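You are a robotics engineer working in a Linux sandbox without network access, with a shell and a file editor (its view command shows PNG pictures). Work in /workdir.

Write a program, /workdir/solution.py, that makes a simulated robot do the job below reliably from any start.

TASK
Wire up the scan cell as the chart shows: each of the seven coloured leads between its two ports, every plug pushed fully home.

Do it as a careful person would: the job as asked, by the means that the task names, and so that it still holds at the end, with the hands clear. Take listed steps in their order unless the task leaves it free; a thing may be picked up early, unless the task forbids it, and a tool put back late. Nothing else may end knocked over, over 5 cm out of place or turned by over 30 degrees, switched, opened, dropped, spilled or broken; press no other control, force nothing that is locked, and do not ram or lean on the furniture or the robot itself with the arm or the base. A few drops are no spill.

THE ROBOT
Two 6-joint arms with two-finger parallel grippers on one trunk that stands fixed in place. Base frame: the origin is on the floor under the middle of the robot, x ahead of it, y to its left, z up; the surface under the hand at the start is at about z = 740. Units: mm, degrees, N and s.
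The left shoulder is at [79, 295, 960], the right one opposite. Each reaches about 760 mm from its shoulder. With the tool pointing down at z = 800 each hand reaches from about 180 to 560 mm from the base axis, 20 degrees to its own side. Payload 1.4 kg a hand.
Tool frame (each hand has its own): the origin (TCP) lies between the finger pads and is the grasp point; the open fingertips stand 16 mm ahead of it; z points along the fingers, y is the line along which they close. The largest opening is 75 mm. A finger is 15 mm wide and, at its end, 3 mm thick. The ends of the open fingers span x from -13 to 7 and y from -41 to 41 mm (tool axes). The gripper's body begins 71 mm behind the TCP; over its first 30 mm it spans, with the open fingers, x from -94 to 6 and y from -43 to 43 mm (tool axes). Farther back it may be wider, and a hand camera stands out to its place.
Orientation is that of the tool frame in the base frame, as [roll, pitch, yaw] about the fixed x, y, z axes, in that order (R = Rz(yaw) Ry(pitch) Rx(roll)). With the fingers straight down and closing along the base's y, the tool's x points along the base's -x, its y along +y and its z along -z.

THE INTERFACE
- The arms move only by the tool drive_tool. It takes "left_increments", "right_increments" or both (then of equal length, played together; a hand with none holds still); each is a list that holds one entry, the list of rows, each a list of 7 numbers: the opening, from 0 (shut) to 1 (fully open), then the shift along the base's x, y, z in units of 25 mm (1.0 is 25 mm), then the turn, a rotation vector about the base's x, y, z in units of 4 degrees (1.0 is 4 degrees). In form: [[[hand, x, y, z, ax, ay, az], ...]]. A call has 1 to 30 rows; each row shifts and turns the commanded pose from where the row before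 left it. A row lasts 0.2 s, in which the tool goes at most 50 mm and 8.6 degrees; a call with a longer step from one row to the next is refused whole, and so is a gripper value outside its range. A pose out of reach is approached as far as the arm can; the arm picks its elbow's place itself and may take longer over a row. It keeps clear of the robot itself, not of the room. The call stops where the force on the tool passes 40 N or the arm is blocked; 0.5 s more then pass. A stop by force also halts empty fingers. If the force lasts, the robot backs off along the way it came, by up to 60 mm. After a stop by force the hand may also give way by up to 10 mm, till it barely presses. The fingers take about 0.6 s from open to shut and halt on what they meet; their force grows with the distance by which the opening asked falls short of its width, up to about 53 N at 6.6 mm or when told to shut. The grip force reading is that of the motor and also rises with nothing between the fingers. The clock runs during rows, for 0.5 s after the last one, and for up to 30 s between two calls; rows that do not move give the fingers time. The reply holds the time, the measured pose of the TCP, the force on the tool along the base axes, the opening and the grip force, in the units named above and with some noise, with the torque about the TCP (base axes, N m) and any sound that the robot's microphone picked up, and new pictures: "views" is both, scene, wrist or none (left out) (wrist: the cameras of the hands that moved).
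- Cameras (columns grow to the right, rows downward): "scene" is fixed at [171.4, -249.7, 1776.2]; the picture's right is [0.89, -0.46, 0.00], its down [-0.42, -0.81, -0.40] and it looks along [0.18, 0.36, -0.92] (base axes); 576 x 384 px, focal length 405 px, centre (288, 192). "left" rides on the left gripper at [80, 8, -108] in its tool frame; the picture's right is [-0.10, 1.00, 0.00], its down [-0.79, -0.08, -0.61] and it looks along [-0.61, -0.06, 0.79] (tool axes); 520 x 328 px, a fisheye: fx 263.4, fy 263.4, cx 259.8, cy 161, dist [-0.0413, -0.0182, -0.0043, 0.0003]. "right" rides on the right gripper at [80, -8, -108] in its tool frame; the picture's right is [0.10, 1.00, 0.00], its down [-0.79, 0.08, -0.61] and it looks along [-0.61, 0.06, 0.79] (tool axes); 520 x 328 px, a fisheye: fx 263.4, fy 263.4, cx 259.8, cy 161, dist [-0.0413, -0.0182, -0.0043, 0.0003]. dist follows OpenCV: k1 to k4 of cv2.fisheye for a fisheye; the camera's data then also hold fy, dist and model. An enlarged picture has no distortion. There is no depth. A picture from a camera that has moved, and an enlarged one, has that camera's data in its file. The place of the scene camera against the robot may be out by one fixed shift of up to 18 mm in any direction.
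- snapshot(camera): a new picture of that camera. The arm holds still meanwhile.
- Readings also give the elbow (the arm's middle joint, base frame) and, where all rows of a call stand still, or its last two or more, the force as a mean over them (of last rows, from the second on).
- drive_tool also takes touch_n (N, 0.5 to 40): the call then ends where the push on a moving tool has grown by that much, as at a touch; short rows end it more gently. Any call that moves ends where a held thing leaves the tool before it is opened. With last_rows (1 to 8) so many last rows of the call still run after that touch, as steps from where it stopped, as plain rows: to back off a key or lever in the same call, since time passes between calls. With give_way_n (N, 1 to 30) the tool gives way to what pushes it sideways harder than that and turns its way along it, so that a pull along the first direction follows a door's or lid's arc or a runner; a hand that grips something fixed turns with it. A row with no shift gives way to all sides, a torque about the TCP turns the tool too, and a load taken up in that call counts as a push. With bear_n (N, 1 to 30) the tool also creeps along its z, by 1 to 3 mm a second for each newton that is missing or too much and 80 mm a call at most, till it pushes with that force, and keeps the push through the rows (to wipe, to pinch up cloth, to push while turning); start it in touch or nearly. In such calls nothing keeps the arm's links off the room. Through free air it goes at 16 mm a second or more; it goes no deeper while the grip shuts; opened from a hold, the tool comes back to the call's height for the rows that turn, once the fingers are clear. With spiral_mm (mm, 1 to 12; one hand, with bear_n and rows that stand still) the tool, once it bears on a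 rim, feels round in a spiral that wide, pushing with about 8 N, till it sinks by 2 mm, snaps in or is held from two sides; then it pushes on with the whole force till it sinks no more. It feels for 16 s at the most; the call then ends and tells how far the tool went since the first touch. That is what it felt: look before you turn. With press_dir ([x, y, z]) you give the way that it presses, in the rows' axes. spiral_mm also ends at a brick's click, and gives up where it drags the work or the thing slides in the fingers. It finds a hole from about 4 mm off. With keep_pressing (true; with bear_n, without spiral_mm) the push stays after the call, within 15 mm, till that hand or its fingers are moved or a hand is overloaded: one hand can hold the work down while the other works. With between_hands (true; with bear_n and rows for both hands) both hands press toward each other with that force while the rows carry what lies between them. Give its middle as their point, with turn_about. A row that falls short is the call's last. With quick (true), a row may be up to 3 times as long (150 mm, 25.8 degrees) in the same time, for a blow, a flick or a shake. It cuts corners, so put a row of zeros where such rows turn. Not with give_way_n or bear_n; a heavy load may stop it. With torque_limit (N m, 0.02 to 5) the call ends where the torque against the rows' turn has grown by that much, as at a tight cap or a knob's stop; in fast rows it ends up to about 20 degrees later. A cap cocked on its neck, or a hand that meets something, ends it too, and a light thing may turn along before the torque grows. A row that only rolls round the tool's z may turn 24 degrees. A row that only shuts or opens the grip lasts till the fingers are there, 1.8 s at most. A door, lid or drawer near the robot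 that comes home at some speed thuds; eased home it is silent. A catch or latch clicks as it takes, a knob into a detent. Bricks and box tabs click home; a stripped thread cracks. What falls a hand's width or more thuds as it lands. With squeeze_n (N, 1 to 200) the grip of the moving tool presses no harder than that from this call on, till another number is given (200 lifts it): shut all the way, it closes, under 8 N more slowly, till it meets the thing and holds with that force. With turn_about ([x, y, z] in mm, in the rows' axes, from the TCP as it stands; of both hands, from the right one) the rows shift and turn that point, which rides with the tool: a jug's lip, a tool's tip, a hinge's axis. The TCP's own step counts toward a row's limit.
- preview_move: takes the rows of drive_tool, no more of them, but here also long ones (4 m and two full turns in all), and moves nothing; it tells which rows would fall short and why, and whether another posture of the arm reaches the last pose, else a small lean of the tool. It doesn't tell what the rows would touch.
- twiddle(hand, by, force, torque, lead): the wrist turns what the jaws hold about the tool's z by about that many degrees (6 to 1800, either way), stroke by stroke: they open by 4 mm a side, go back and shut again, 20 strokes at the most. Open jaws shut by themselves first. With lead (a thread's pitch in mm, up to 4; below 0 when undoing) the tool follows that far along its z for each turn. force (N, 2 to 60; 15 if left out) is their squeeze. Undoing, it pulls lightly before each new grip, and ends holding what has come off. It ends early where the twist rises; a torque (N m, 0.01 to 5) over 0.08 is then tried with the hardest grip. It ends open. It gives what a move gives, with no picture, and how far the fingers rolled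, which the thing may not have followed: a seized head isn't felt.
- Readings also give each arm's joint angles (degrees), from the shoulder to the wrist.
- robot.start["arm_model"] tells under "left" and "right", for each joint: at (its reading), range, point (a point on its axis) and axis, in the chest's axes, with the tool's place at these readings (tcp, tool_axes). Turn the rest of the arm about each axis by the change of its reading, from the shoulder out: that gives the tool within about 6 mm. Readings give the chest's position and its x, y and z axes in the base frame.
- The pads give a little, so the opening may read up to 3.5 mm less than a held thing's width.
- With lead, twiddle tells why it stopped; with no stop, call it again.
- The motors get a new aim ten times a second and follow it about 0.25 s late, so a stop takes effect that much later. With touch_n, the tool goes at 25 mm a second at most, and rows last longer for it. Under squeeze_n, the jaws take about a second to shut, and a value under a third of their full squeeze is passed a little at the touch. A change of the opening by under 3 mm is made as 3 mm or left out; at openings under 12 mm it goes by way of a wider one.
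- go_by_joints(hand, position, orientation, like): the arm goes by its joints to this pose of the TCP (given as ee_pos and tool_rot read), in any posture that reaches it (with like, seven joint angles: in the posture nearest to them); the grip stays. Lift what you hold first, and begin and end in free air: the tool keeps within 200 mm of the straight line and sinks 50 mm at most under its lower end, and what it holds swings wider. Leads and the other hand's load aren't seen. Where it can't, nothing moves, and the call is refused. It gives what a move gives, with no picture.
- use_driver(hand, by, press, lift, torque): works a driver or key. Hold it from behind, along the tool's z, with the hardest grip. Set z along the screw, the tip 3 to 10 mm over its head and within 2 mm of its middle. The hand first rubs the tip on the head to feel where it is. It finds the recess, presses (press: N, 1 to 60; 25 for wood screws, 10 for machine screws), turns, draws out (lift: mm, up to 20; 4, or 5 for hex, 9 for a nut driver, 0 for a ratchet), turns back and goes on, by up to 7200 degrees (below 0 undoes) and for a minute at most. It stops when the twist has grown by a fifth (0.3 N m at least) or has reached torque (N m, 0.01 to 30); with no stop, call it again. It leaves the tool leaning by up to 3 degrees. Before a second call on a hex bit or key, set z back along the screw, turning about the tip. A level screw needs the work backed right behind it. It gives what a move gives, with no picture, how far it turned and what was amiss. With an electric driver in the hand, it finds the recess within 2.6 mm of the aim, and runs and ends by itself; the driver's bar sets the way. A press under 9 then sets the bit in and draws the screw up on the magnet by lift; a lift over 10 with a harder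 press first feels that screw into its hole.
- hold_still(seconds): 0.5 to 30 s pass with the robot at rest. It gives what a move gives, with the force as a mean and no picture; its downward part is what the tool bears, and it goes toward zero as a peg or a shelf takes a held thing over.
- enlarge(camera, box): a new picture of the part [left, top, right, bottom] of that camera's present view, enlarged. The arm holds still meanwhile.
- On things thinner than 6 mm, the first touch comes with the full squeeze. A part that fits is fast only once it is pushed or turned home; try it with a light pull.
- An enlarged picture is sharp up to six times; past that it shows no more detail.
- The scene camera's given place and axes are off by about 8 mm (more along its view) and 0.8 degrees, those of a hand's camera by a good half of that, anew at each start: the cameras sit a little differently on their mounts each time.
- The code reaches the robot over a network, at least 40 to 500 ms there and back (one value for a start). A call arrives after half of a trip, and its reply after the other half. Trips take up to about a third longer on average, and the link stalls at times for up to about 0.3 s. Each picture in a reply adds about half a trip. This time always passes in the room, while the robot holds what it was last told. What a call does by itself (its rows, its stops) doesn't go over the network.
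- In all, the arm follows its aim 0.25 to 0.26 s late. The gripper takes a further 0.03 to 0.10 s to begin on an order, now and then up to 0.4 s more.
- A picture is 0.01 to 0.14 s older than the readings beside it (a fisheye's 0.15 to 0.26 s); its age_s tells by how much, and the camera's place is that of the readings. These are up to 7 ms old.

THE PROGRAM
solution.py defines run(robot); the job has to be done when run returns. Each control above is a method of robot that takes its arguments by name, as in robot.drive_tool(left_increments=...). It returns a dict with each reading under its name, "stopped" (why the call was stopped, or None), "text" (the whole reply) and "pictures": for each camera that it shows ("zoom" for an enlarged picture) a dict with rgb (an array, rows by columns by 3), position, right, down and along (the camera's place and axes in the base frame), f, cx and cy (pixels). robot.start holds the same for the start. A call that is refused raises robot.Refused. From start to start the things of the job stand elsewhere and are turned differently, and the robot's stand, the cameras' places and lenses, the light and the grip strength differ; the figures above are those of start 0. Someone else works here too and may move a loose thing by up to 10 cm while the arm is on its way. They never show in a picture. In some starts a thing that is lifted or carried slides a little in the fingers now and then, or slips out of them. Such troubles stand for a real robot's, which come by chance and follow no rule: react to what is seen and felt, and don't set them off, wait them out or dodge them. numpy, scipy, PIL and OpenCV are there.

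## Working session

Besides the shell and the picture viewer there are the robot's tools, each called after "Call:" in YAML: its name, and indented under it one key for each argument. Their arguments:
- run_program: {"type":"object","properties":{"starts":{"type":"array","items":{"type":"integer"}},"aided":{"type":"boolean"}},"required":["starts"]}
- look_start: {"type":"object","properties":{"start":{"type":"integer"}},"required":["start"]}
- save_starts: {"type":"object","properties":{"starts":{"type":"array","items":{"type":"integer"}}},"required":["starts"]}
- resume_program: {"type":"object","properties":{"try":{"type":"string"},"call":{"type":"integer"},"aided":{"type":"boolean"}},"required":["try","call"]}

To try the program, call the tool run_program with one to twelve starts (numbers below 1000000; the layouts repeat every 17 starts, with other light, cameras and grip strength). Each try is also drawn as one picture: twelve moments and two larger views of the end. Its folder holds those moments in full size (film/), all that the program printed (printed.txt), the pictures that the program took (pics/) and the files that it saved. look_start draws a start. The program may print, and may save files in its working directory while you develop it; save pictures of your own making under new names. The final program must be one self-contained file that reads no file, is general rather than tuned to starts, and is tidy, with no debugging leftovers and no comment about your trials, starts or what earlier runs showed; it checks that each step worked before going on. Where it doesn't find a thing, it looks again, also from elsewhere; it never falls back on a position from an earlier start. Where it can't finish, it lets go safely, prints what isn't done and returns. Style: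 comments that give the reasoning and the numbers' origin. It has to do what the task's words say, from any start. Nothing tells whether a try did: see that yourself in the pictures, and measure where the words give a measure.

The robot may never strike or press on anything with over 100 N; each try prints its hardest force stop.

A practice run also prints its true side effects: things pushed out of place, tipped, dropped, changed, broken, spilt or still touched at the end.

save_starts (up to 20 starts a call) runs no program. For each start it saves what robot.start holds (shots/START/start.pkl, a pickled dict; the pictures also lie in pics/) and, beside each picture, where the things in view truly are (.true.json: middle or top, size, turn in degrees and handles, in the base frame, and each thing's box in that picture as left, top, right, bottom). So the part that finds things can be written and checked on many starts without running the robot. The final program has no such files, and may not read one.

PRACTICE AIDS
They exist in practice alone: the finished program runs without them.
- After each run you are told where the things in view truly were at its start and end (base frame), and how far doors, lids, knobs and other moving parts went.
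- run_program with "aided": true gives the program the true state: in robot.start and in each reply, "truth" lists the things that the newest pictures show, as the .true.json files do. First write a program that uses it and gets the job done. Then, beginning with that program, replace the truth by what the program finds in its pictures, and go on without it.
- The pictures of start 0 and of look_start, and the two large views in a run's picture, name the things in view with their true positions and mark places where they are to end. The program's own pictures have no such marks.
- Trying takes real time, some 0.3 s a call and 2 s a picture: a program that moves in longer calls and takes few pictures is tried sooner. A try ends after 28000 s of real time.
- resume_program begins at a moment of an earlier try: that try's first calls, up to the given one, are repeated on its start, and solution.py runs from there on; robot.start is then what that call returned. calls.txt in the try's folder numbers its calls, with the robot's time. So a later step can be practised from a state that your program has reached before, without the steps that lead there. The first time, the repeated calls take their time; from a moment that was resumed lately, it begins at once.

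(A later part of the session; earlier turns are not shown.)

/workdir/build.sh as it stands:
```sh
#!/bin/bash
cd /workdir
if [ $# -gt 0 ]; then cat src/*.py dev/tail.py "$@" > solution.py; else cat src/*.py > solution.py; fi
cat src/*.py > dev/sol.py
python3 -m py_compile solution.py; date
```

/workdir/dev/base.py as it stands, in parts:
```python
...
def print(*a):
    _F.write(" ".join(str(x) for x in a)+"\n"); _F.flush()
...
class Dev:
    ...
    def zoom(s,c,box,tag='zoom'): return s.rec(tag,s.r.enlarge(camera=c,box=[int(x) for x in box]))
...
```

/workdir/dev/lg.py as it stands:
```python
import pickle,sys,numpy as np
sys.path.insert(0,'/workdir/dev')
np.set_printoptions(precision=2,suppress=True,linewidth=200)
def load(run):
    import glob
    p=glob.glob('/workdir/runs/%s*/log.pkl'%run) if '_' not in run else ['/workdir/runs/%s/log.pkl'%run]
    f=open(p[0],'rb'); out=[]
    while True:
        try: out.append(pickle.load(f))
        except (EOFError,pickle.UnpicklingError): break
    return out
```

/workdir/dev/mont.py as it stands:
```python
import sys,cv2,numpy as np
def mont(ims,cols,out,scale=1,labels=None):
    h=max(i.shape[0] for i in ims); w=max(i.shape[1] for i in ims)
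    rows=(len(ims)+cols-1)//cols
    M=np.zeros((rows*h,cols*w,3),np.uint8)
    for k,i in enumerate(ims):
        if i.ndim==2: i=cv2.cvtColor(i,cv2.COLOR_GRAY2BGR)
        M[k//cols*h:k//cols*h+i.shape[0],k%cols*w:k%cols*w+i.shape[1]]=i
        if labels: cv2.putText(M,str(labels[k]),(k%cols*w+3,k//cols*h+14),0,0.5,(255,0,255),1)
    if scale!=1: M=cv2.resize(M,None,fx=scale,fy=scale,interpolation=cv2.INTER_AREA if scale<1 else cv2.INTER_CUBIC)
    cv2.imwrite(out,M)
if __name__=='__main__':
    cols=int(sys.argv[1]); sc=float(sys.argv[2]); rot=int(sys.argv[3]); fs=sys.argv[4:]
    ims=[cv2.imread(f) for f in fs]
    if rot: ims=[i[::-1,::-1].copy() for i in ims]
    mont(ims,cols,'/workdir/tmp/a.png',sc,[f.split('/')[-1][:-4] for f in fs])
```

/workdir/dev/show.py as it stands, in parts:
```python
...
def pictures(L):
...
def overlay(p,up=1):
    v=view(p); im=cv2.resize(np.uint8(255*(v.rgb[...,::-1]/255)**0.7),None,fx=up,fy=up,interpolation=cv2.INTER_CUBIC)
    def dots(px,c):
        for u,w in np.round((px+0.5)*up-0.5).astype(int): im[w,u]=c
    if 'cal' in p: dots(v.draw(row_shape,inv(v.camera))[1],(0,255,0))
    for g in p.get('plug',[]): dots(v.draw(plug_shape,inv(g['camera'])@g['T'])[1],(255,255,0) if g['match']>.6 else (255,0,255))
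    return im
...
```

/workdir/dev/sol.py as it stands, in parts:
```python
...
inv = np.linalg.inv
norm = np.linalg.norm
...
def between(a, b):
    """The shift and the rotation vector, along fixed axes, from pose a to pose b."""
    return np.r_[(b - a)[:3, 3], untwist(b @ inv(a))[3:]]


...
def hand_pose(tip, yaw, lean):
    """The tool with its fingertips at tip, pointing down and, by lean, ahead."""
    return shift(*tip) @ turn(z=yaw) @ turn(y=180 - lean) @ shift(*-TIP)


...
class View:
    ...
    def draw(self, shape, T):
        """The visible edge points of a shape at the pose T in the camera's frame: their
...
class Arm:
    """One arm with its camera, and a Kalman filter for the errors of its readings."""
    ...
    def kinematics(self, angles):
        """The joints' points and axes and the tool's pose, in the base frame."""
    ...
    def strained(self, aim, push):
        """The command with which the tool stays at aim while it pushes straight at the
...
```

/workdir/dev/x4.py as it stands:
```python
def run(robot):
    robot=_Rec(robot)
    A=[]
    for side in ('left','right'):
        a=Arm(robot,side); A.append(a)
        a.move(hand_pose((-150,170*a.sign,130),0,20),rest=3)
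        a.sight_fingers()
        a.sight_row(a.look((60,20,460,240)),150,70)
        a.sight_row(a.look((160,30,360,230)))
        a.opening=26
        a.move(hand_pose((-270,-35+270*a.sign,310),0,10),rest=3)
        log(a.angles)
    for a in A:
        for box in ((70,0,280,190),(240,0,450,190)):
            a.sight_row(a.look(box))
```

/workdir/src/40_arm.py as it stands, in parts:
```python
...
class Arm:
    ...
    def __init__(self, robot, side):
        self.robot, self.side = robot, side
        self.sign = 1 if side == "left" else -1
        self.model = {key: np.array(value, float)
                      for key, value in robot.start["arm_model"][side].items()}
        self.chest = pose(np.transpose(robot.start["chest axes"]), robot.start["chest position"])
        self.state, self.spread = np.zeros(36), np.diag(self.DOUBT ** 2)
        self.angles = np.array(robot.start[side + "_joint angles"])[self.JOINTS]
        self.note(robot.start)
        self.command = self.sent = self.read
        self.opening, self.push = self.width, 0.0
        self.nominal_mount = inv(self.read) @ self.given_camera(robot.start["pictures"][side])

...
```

Call:
run_program:
  starts: [104,106,109,113]

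```text
start 104: the program crashed; ended at 0 s after 1 calls; force stops 0; side effects: none; picture: runs/010_start104/film.png
truly, at the start (base frame, mm): blue lead middle [376.0, 196.0, 743.0]; blue plug middle [488.0, 266.0, 746.0], turned -67.0 degrees; blue plug middle [505.0, 227.0, 746.0], turned -67.0 degrees; yellow lead middle [331.0, -77.0, 743.0]; yellow plug middle [459.0, -43.0, 746.0], turned -84.0 degrees; yellow plug middle [463.0, -84.0, 746.0], turned -84.0 degrees; green lead middle [347.0, 452.0, 743.0]; green plug middle [477.0, 429.0, 746.0], turned -109.0 degrees; green plug middle [463.0, 389.0, 746.0], turned -109.0 degrees; orange lead middle [375.0, 140.0, 745.0]; orange plug middle [511.0, 165.0, 746.0], turned -87.0 degrees; orange plug middle [497.0, 140.0, 746.0], turned -75.0 degrees; purple lead middle [294.0, -294.0, 743.0]; purple plug middle [419.0, -260.0, 746.0], turned -84.0 degrees; purple plug middle [423.0, -302.0, 746.0], turned -84.0 degrees; red lead middle [381.0, 104.0, 746.0]
truly, at the end (base frame, mm): blue lead middle [376.0, 196.0, 743.0]; blue plug middle [488.0, 266.0, 746.0], turned -67.0 degrees; blue plug middle [505.0, 227.0, 746.0], turned -67.0 degrees; yellow lead middle [331.0, -77.0, 743.0]; yellow plug middle [459.0, -43.0, 746.0], turned -84.0 degrees; yellow plug middle [463.0, -84.0, 746.0], turned -84.0 degrees; green lead middle [347.0, 452.0, 743.0]; green plug middle [477.0, 429.0, 746.0], turned -109.0 degrees; green plug middle [463.0, 389.0, 746.0], turned -109.0 degrees; orange lead middle [375.0, 140.0, 745.0]; orange plug middle [511.0, 165.0, 746.0], turned -87.0 degrees; orange plug middle [497.0, 140.0, 746.0], turned -75.0 degrees; purple lead middle [294.0, -294.0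, 743.0]; purple plug middle [419.0, -260.0, 746.0], turned -84.0 degrees; purple plug middle [423.0, -302.0, 746.0], turned -84.0 degrees; red lead middle [381.0, 104.0, 746.0]
Traceback (most recent call last):
  File "solution.py", line 731, in run
    a.move(hand_pose((-150,170*a.sign,130),0,20),rest=3)
    ~~~~~~^^^^^^^^^^^^^^^^^^^^^^^^^^^^^^^^^^^^^^^^^^^^^^
  File "solution.py", line 652, in move
    return self.send([(correction @ goal, push) for goal in goals], step, rest)
           ~~~~~~~~~^^^^^^^^^^^^^^^^^^^^^^^^^^^^^^^^^^^^^^^^^^^^^^^^^^^^^^^^^^^
  File "solution.py", line 667, in send
    reply = self.drive(rows + [np.zeros(6)] * rest)
  File "solution.py", line 630, in drive
    reply = self.robot.drive_tool(
  File "solution.py", line 698, in f
    r=getattr(s._r,n)(**kw); _N[0]+=1; _pk.dump((n,kw,r),_LF); _LF.flush()
Refused: 1.0013333333333332 is not a number from 0 to 1

start 106: the program crashed; ended at 0 s after 1 calls; force stops 0; side effects: none; picture: runs/010_start106/film.png
truly, at the start (base frame, mm): blue lead middle [289.0, 269.0, 743.0]; blue plug middle [419.0, 300.0, 746.0], turned -79.0 degrees; blue plug middle [415.0, 283.0, 746.0], turned -78.0 degrees; yellow lead middle [327.0, -46.0, 743.0]; yellow plug middle [455.0, -11.0, 746.0], turned -84.0 degrees; yellow plug middle [459.0, -53.0, 746.0], turned -84.0 degrees; green lead middle [349.0, 460.0, 743.0]; green plug middle [479.0, 434.0, 746.0], turned -111.0 degrees; green plug middle [464.0, 394.0, 746.0], turned -111.0 degrees; orange lead middle [376.0, 212.0, 743.0]; orange plug middle [506.0, 229.0, 746.0], turned -87.0 degrees; orange plug middle [507.0, 187.0, 746.0], turned -93.0 degrees; purple lead middle [344.0, -287.0, 743.0]; purple plug middle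 [474.0, -284.0, 746.0], turned -98.0 degrees; purple plug middle [468.0, -326.0, 746.0], turned -98.0 degrees; red lead middle [363.0, 92.0, 743.0]
truly, at the end (base frame, mm): blue lead middle [289.0, 269.0, 743.0]; blue plug middle [419.0, 300.0, 746.0], turned -79.0 degrees; blue plug middle [415.0, 283.0, 746.0], turned -78.0 degrees; yellow lead middle [327.0, -46.0, 743.0]; yellow plug middle [455.0, -11.0, 746.0], turned -84.0 degrees; yellow plug middle [459.0, -53.0, 746.0], turned -84.0 degrees; green lead middle [349.0, 460.0, 743.0]; green plug middle [479.0, 434.0, 746.0], turned -111.0 degrees; green plug middle [464.0, 394.0, 746.0], turned -111.0 degrees; orange lead middle [376.0, 212.0, 743.0]; orange plug middle [506.0, 229.0, 746.0], turned -87.0 degrees; orange plug middle [507.0, 187.0, 746.0], turned -93.0 degrees; purple lead middle [344.0, -287.0, 743.0]; purple plug middle [474.0, -284.0, 746.0], turned -98.0 degrees; purple plug middle [468.0, -326.0, 746.0], turned -98.0 degrees; red lead middle [363.0, 92.0, 743.0]
Traceback (most recent call last):
  File "solution.py", line 731, in run
    a.move(hand_pose((-150,170*a.sign,130),0,20),rest=3)
    ~~~~~~^^^^^^^^^^^^^^^^^^^^^^^^^^^^^^^^^^^^^^^^^^^^^^
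  File "solution.py", line 652, in move
    return self.send([(correction @ goal, push) for goal in goals], step, rest)
           ~~~~~~~~~^^^^^^^^^^^^^^^^^^^^^^^^^^^^^^^^^^^^^^^^^^^^^^^^^^^^^^^^^^^
  File "solution.py", line 667, in send
    reply = self.drive(rows + [np.zeros(6)] * rest)
  File "solution.py", line 630, in drive
    reply = self.robot.drive_tool(
  File "solution.py", line 698, in f
    r=getattr(s._r,n)(**kw); _N[0]+=1; _pk.dump((n,kw,r),_LF); _LF.flush()
Refused: 1.0013333333333332 is not a number from 0 to 1

start 109: the program ran to its end; ended at 17 s after 14 calls; force stops 0; side effects: none; picture: runs/010_start109/film.png
truly, at the start (base frame, mm): blue lead middle [276.0, 101.0, 744.0]; blue plug middle [385.0, 176.0, 746.0], turned -62.0 degrees; blue plug middle [403.0, 138.0, 747.0], turned -65.0 degrees; yellow lead middle [336.0, -67.0, 745.0]; yellow plug middle [458.0, -119.0, 746.0], turned -122.0 degrees; yellow plug middle [435.0, -155.0, 746.0], turned -118.0 degrees; green lead middle [390.0, 212.0, 743.0]; green plug middle [499.0, 179.0, 746.0], turned -89.0 degrees; green plug middle [500.0, 137.0, 746.0], turned -89.0 degrees; orange lead middle [378.0, 85.0, 743.0]; orange plug middle [511.0, 83.0, 746.0], turned -100.0 degrees; orange plug middle [502.0, 42.0, 746.0], turned -100.0 degrees; purple lead middle [350.0, -353.0, 743.0]; purple plug middle [477.0, -378.0, 746.0], turned -110.0 degrees; purple plug middle [463.0, -417.0, 746.0], turned -110.0 degrees; red lead middle [376.0, -42.0, 745.0]
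truly, at the end (base frame, mm): blue lead middle [276.0, 101.0, 744.0]; blue plug middle [385.0, 176.0, 746.0], turned -62.0 degrees; blue plug middle [403.0, 138.0, 747.0], turned -65.0 degrees; yellow lead middle [336.0, -67.0, 745.0]; yellow plug middle [458.0, -119.0, 746.0], turned -122.0 degrees; yellow plug middle [435.0, -155.0, 746.0], turned -118.0 degrees; green lead middle [390.0, 212.0, 743.0]; green plug middle [499.0, 179.0, 746.0], turned -89.0 degrees; green plug middle [500.0, 137.0, 746.0], turned -89.0 degrees; orange lead middle [378.0, 85.0, 743.0]; orange plug middle [511.0, 83.0, 746.0], turned -100.0 degrees; orange plug middle [502.0, 42.0, 746.0], turned -100.0 degrees; purple lead middle [350.0, -353.0, 743.0]; purple plug middle [477.0, -378.0, 746.0], turned -110.0 degrees; purple plug middle [463.0, -417.0, 746.0], turned -110.0 degrees; red lead middle [376.0, -42.0, 745.0]

start 113: the program ran to its end; ended at 15 s after 14 calls; force stops 0; side effects: none; picture: runs/010_start113/film.png
truly, at the start (base frame, mm): blue lead middle [363.0, 45.0, 745.0]; blue plug middle [469.0, 121.0, 746.0], turned -67.0 degrees; blue plug middle [490.0, 84.0, 747.0], turned -64.0 degrees; yellow lead middle [291.0, -219.0, 743.0]; yellow plug middle [411.0, -162.0, 746.0], turned -74.0 degrees; yellow plug middle [423.0, -202.0, 746.0], turned -74.0 degrees; green lead middle [371.0, 216.0, 743.0]; green plug middle [501.0, 242.0, 746.0], turned -88.0 degrees; green plug middle [503.0, 200.0, 746.0], turned -88.0 degrees; orange lead middle [365.0, 46.0, 744.0]; orange plug middle [491.0, 8.0, 746.0], turned -114.0 degrees; orange plug middle [474.0, -30.0, 746.0], turned -115.0 degrees; purple lead middle [331.0, -330.0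, 744.0]; purple plug middle [445.0, -391.0, 746.0], turned -128.0 degrees; purple plug middle [419.0, -425.0, 746.0], turned -127.0 degrees; red lead middle [392.0, -130.0, 743.0]
truly, at the end (base frame, mm): blue lead middle [363.0, 45.0, 745.0]; blue plug middle [469.0, 121.0, 746.0], turned -67.0 degrees; blue plug middle [490.0, 84.0, 747.0], turned -64.0 degrees; yellow lead middle [291.0, -219.0, 743.0]; yellow plug middle [411.0, -162.0, 746.0], turned -74.0 degrees; yellow plug middle [423.0, -202.0, 746.0], turned -74.0 degrees; green lead middle [371.0, 216.0, 743.0]; green plug middle [501.0, 242.0, 746.0], turned -88.0 degrees; green plug middle [503.0, 200.0, 746.0], turned -88.0 degrees; orange lead middle [365.0, 46.0, 744.0]; orange plug middle [491.0, 8.0, 746.0], turned -114.0 degrees; orange plug middle [474.0, -30.0, 746.0], turned -115.0 degrees; purple lead middle [331.0, -330.0, 744.0]; purple plug middle [445.0, -391.0, 746.0], turned -128.0 degrees; purple plug middle [419.0, -425.0, 746.0], turned -127.0 degrees; red lead middle [392.0, -130.0, 743.0]
```

```bash
cd /workdir; cut -c1-110 runs/010_*/out.txt; ls -la --time-style=full-iso runs/010_*/out.txt
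```

```text
2    fingers left False 0.50 168 [0.0 0.0 0.0 0.0 0.0 0.0]
3    row left True 0.50 3030 tip moved [ 8.8 -0.3 -3.1] [-0.5  0.6  1.2]
4    row left True 0.68 1156 tip moved [-0.5  1.6 -0.9] [ 0.0 -0.2 -0.0]
5 [15.4 -4.1 86.7 87.1 93.3 14.3]
7    fingers right True 0.69 169 [ 0.4 -2.1  1.8 -0.0 -0.1 -0.1]
8    row right True 0.68 3051 tip moved [-0.1 -5.2 -7.4] [-4.2  3.3 -0.7]
9    row right True 0.90 965 tip moved [ 0.0 -0.2 -0.3] [ 0.0 -0.1  0.0]
10 [ -6.6 -10.2  95.6  81.9  84.9  -5.8]
11    row left True 0.52 3649 tip moved [-0.9  0.9  0.6] [-0.2 -0.2 -0.3]
12    row left True 0.55 926 tip moved [-0.2 -0.1 -0.0] [-0.0  0.0 -0.0]
13    row right True 0.77 1155 tip moved [-0.6  1.8 -1.7] [ 0.3  0.4 -0.2]
14    row right True 0.71 3693 tip moved [ 0.1 -0.9  0.4] [0.1 0.1 0.0]
2    fingers left True 0.57 170 [ 0.4 -0.1  1.1 -0.1 -0.0  0.1]
3    row left True 0.60 2864 tip moved [ 2.3 56.1  3.4] [ 3.1  0.4 -2.6]
4    row left True 0.84 1065 tip moved [ 0.4  0.7 -0.6] [-0.1 -0.1 -0.1]
5 [24.2 -1.7 86.2 84.9 92.3 26.5]
7    fingers right True 0.50 167 [ 1.0 -1.3  6.4  0.1  0.0 -0.4]
8    row right True 0.57 3937 tip moved [ 1.7 54.3  2.4] [0.8 0.2 0.5]
9    row right True 0.83 1299 tip moved [-0.5  0.3 -0.6] [ 0.0 -0.3  0.0]
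10 [-12.2  -4.3  87.8  86.3  89.4 -11.2]
11    row left True 0.61 3700 tip moved [ 2.3 -3.8  0.6] [-0.3 -0.5 -0.1]
12    row left True 0.72 937 tip moved [-0.5 -0.0  0.4] [0.1 0.0 0.1]
13    row right True 0.67 1217 tip moved [ 0.1  0.4 -0.0] [-0.1 -0.2  0.4]
14    row right True 0.63 3850 tip moved [ 0.9  1.1 -0.5] [-0.0  0.0 -0.2]
-rw-r--r-- 1 agent agent   0 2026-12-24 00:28:48.601116594 +0000 runs/010_start104/out.txt
-rw-r--r-- 1 agent agent   0 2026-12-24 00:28:46.841116530 +0000 runs/010_start106/out.txt
-rw-r--r-- 1 agent agent 786 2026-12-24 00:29:12.713117475 +0000 runs/010_start109/out.txt
-rw-r--r-- 1 agent agent 789 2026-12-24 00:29:14.933117556 +0000 runs/010_start113/out.txt
```

```bash
cd /workdir; sed -i 's/self.opening, self.push = self.width, 0.0/self.opening, self.push = FULL_OPENING, 0.0/' src/40_arm.py && bash build.sh dev/x4.py && cd dev && python3 - <<'E'
import re
s=open('show.py').read()
s=s.replace("    if 'cal' in p: dots(","    if 'cal' in p and not p['cal'][0]['row']:\n        v.free[3:-3,3:-3]=1; dots(v.draw(open_fingers_shape,inv(p['cal'][-1]['mount']))[1],(0,255,0))\n    elif 'cal' in p: dots(")
open('show.py','w').write(s)
E
python3 - <<'E'
import sys; sys.path.insert(0,'/workdir/dev')
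from show import *
ims=[]
for r in ('010_start109','010_start113'):
    P=pictures(load(r))
    ims+=[P[n]['pic']['rgb'][::-1,::-1,::-1].copy() for n in (12,11,14,13)]
f=[]
for r in ('010_start109','010_start113'):
    P=pictures(load(r))
    f+=[overlay(P[n])[::-1,::-1].copy() for n in (2,7)]
mont(ims+f,4,'/workdir/tmp/a.png',0.9)
E
```

```text
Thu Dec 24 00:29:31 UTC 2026
```

View /workdir/tmp/a.png

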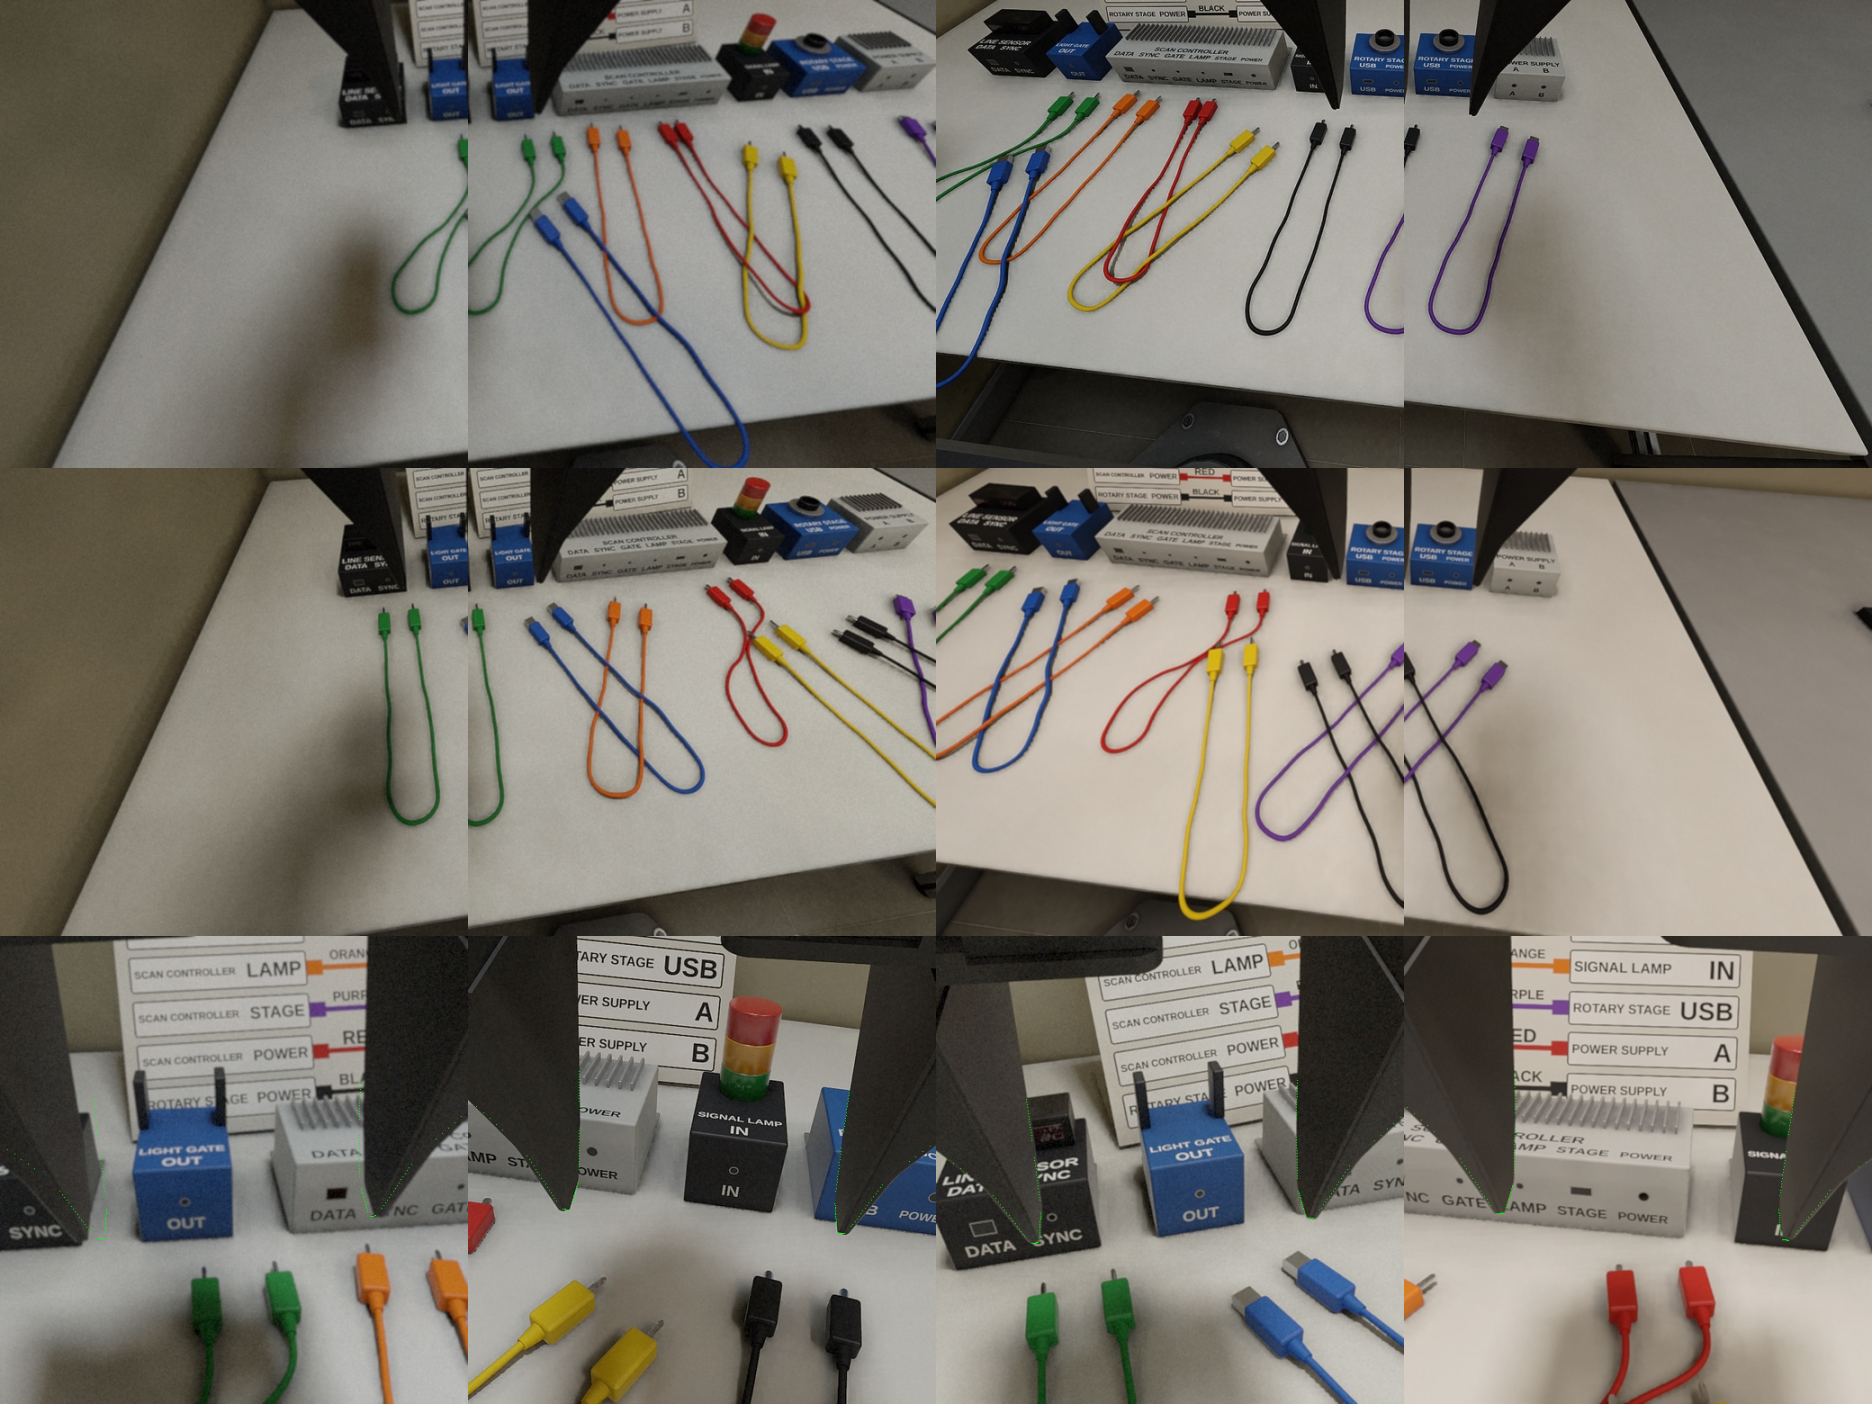

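```bash
cd /workdir/dev && cat > c1.py <<'E'
from show import *
import glob
def chroma(rgb):
    x=cv2.GaussianBlur(rgb.astype(np.float32),(0,0),1.0)
    flat=x.reshape(-1,3); lo=flat.min(1)
    white=np.median(flat[lo>np.percentile(lo,75)],0); white/=white.mean()
    t=np.sqrt(x/white+4)
    c=t@np.exp(2j*np.pi*np.arange(3)/3)
    return np.degrees(np.angle(c))%360,np.abs(c)/t.sum(2),t.mean(2),white
sets=[]
for r in ('010_start109','010_start113'):
    P=pictures(load(r)); sets+=[[P[n]['pic']['rgb'][:380] for n in (11,12)],[P[n]['pic']['rgb'][:380] for n in (13,14)]]
P=pictures(load('009')); sets+=[[P[n]['pic']['rgb'] for n in P if n<82],[P[n]['pic']['rgb'] for n in P if n>82]]
sets.append([cv2.imread(f)[...,::-1] for f in glob.glob('../runs/00[45]_start0/pics/*zoom.png')])
sets.append([cv2.imread(f)[...,::-1][:200] for f in glob.glob('../shots/*/pics/*left.png')+glob.glob('../shots/*/pics/*right.png')])
ims=[]
for S in sets:
    H=np.zeros((140,720))
    for rgb in S:
        h,s,v,w=chroma(rgb)
        H+=np.histogram2d(s.ravel(),(h.ravel()+40)%360,(140,720),((0,.7),(0,360)))[0]
    print(w,len(S))
    im=np.uint8(np.clip(np.log1p(H/len(S)*4)*50,0,255)); im=cv2.cvtColor(im,cv2.COLOR_GRAY2BGR)
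    for a in range(0,360,30): cv2.putText(im,str(a),((a+40)%360*2,135),0,.35,(0,255,0)); im[::4,(a+40)%360*2]=(0,255,0)
    im[::20,::4]=(0,0,255)
    ims.append(im)
mont(ims,2,'/workdir/tmp/a.png')
E
python3 c1.py
```

```text
[1.01 1.01 0.97] 2
[1.02 1.01 0.97] 2
[1.04 1.02 0.94] 2
[1.06 1.   0.94] 2
[0.98 1.01 1.01] 37
[1.   1.01 1.  ] 21
[0.94 1.   1.06] 47
[1.02 1.02 0.97] 34
```

View /workdir/tmp/a.png

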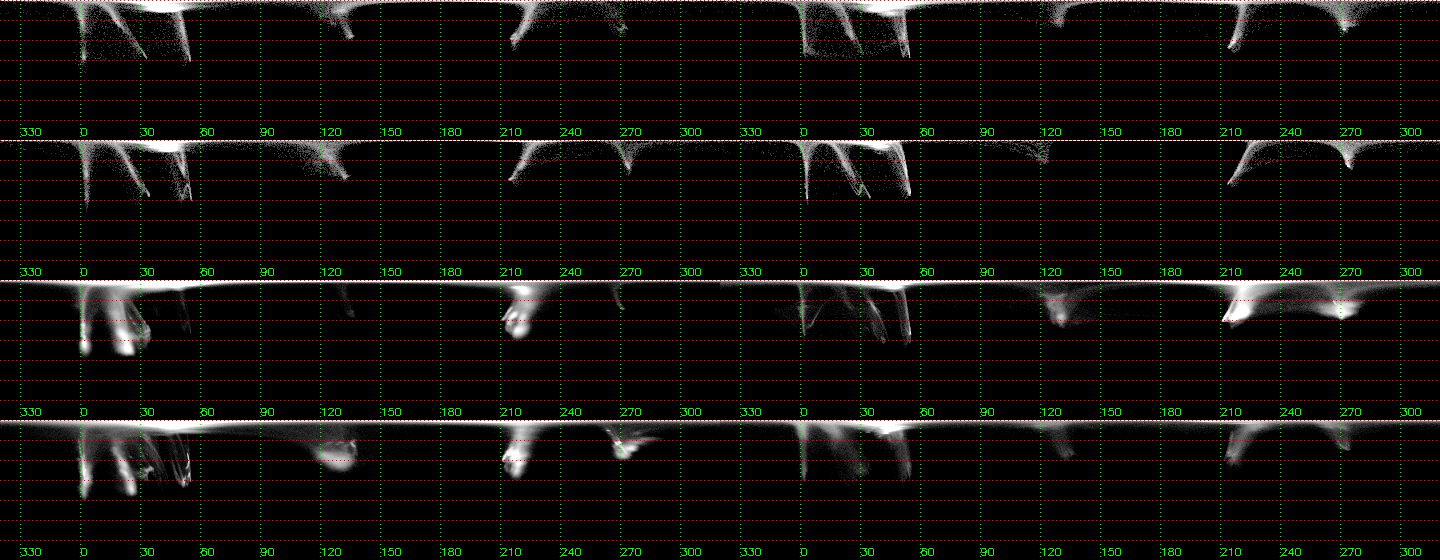

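```bash
cd /workdir/dev && grep "plug blue" ../runs/009_start0/out.txt | head -5; cat > r1.py <<'E'
from lg import *
from sol import *
L=load('009')
n=0
for r in L[1:]:
    if r[0] in('look','cal','plug'): continue
    n+=1
    if n in (44,45,46,48,56,88,89,90,91): s='left' if n<80 else 'right'; print(n,r[2][s+'_ee_pos'],r[2][s+'_tool_rot'],r[2][s+'_joint angles'],r[2][s+'_gripper_width'],r[2][s+'_grip_force'])
class R: start=L[0][2]
a=Arm(R,'left')
rng=a.model['range'][a.JOINTS]
def ik(T):
    q=np.array([0,50,80,25,90,0.])
    for _ in range(30):
        p,ax,N=a.kinematics(q); J=np.vstack([np.cross(ax,N[:3,3]-p).T*np.pi/180,ax.T*3])
        e=between(N,T)*(1,1,1,3,3,3)
        if norm(e)<.5: return q
        q=np.clip(q+np.clip(np.linalg.solve(J.T@J+.01*np.eye(6),J.T@e),-20,20),*rng.T)
for lean,yaw,z in ((30,0,767),(30,0,743),(30,0,800),(30,35,743),(30,-35,743),(30,80,743),(30,-80,743),(10,0,743),(10,0,800)):
    out=[]
    for x in (300,350,400,450,500,545,565):
        ys=[y for y in range(-300,700,20) if ik(hand_pose((x,y,z),yaw,lean)) is not None]
        out.append('%d:%s..%s'%(x,ys[0] if ys else '',ys[-1] if ys else ''))
    print(lean,yaw,z,*out)
for y in (100,0,-50,-100,-150): 
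    T=hand_pose((540,y,767),0,30); q=ik(T)
    if q is not None:
        a.points,a.axes,_=a.kinematics(q); print(y,q,ik(a.strained(T,25)))
E
python3 r1.py; python3 show.py 009 3 0.8 o42 o47 o49
```

```text
42    plug blue 0.89 [-103.4  164.9    6.0   -0.0    0.4  -12.3] vs guess [ 1.5  0.5 -0.5 -0.1  0.4 -0.3]
47    plug blue 0.73 [-39.8  99.8  29.3  -0.4 -11.5  -0.4] vs guess [-0.1  0.5 -1.4  0.1  1.3 -0.2]
49    plug blue 0.88 [-33.9 102.5  32.0   1.2  -0.1   0.1] vs guess [-0.2 -0.1 -0.0  0.3  0.1 -0.2]
51    plug blue 0.92 [-32.3 101.2  31.9  -0.1   0.2  -0.2] vs guess [-0.2 -0.0  0.0  0.2  0.1 -0.2]
53    plug blue 0.84 [-32.6 101.0  31.5  -0.0   0.6  -0.0] vs guess [-0.3  0.0  0.1  0.2  0.3 -0.0]
44 [444.5, 259.6, 761.0] [-179.5, 31.7, 167.8] [4.8, 29.0, 0.0, 128.1, -8.5, 85.7, -6.3] 24.9 0.1
45 [445.3, 260.2, 761.4] [-179.7, 31.8, 167.8] [4.8, 29.0, 0.0, 128.0, -8.5, 85.8, -6.3] 15.3 53.3
46 [505.5, 194.2, 785.7] [-177.9, 44.4, -178.7] [15.8, 32.5, 0.0, 121.4, -17.6, 99.8, 12.3] 15.3 53.2
48 [514.6, 196.1, 789.1] [-179.7, 33.1, -179.0] [14.5, 36.5, 0.0, 105.8, 5.5, 98.0, 13.1] 15.1 52.7
56 [517.5, 192.6, 787.7] [-177.7, 33.0, -177.9] [14.3, 37.2, 0.0, 105.1, 5.3, 96.6, 13.7] 15.1 52.9
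88 [389.7, -244.0, 773.7] [177.6, 31.4, 166.3] [12.3, 19.0, 0.0, 139.8, -8.5, 101.0, 22.4] 26.2 0.0
89 [390.1, -243.4, 758.7] [178.2, 30.8, 167.2] [12.4, 22.6, 0.0, 139.6, -11.2, 100.9, 21.9] 26.0 0.0
90 [391.3, -241.6, 759.0] [177.8, 31.2, 167.3] [12.5, 22.7, 0.0, 139.7, -11.9, 100.7, 21.7] 15.1 53.0
91 [518.5, -178.0, 794.1] [178.1, 32.0, 178.2] [16.2, 37.6, 0.0, 101.9, 9.2, 97.6, 15.3] 14.7 52.9
30 0 767 300:-200..680 350:-180..680 400:-160..680 450:-140..680 500:-100..680 545:-40..640 565:-20..620
30 0 743 300:-200..680 350:-180..680 400:-160..680 450:-140..680 500:-100..680 545:-60..660 565:-20..620
30 0 800 300:-200..680 350:-180..680 400:-160..680 450:-120..680 500:-80..680 545:-40..640 565:-20..620
30 35 743 300:-140..680 350:-120..680 400:-100..680 450:-80..680 500:-40..680 545:20..680 565:40..660
30 -35 743 300:-240..680 350:-220..680 400:-200..680 450:-160..680 500:-120..640 545:-80..580 565:-60..560
30 80 743 300:200..680 350:160..680 400:120..680 450:100..680 500:80..680 545:140..640 565:180..600
30 -80 743 300:-260..400 350:-240..440 400:-200..480 450:-160..500 500:-100..520 545:-40..460 565:0..420
10 0 743 300:-160..680 350:-140..680 400:-100..680 450:-60..660 500:20..580 545:100..500 565:140..460
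10 0 800 300:-160..680 350:-120..680 400:-80..680 450:-40..640 500:20..580 545:120..480 565:180..420
100 [ 24.86  48.85  82.97  20.52 102.13  21.87] [ 24.03  48.18  81.5   -5.96 110.06  21.87]
0 [ 34.81  61.28  58.74  34.6  106.58  31.05] [ 33.58  60.67  57.56  10.54 117.58  31.06]
-50 [ 39.04  73.93  33.48  48.41 108.35  35.08] [ 37.6   73.37  32.58  25.56 120.6   35.07]
```

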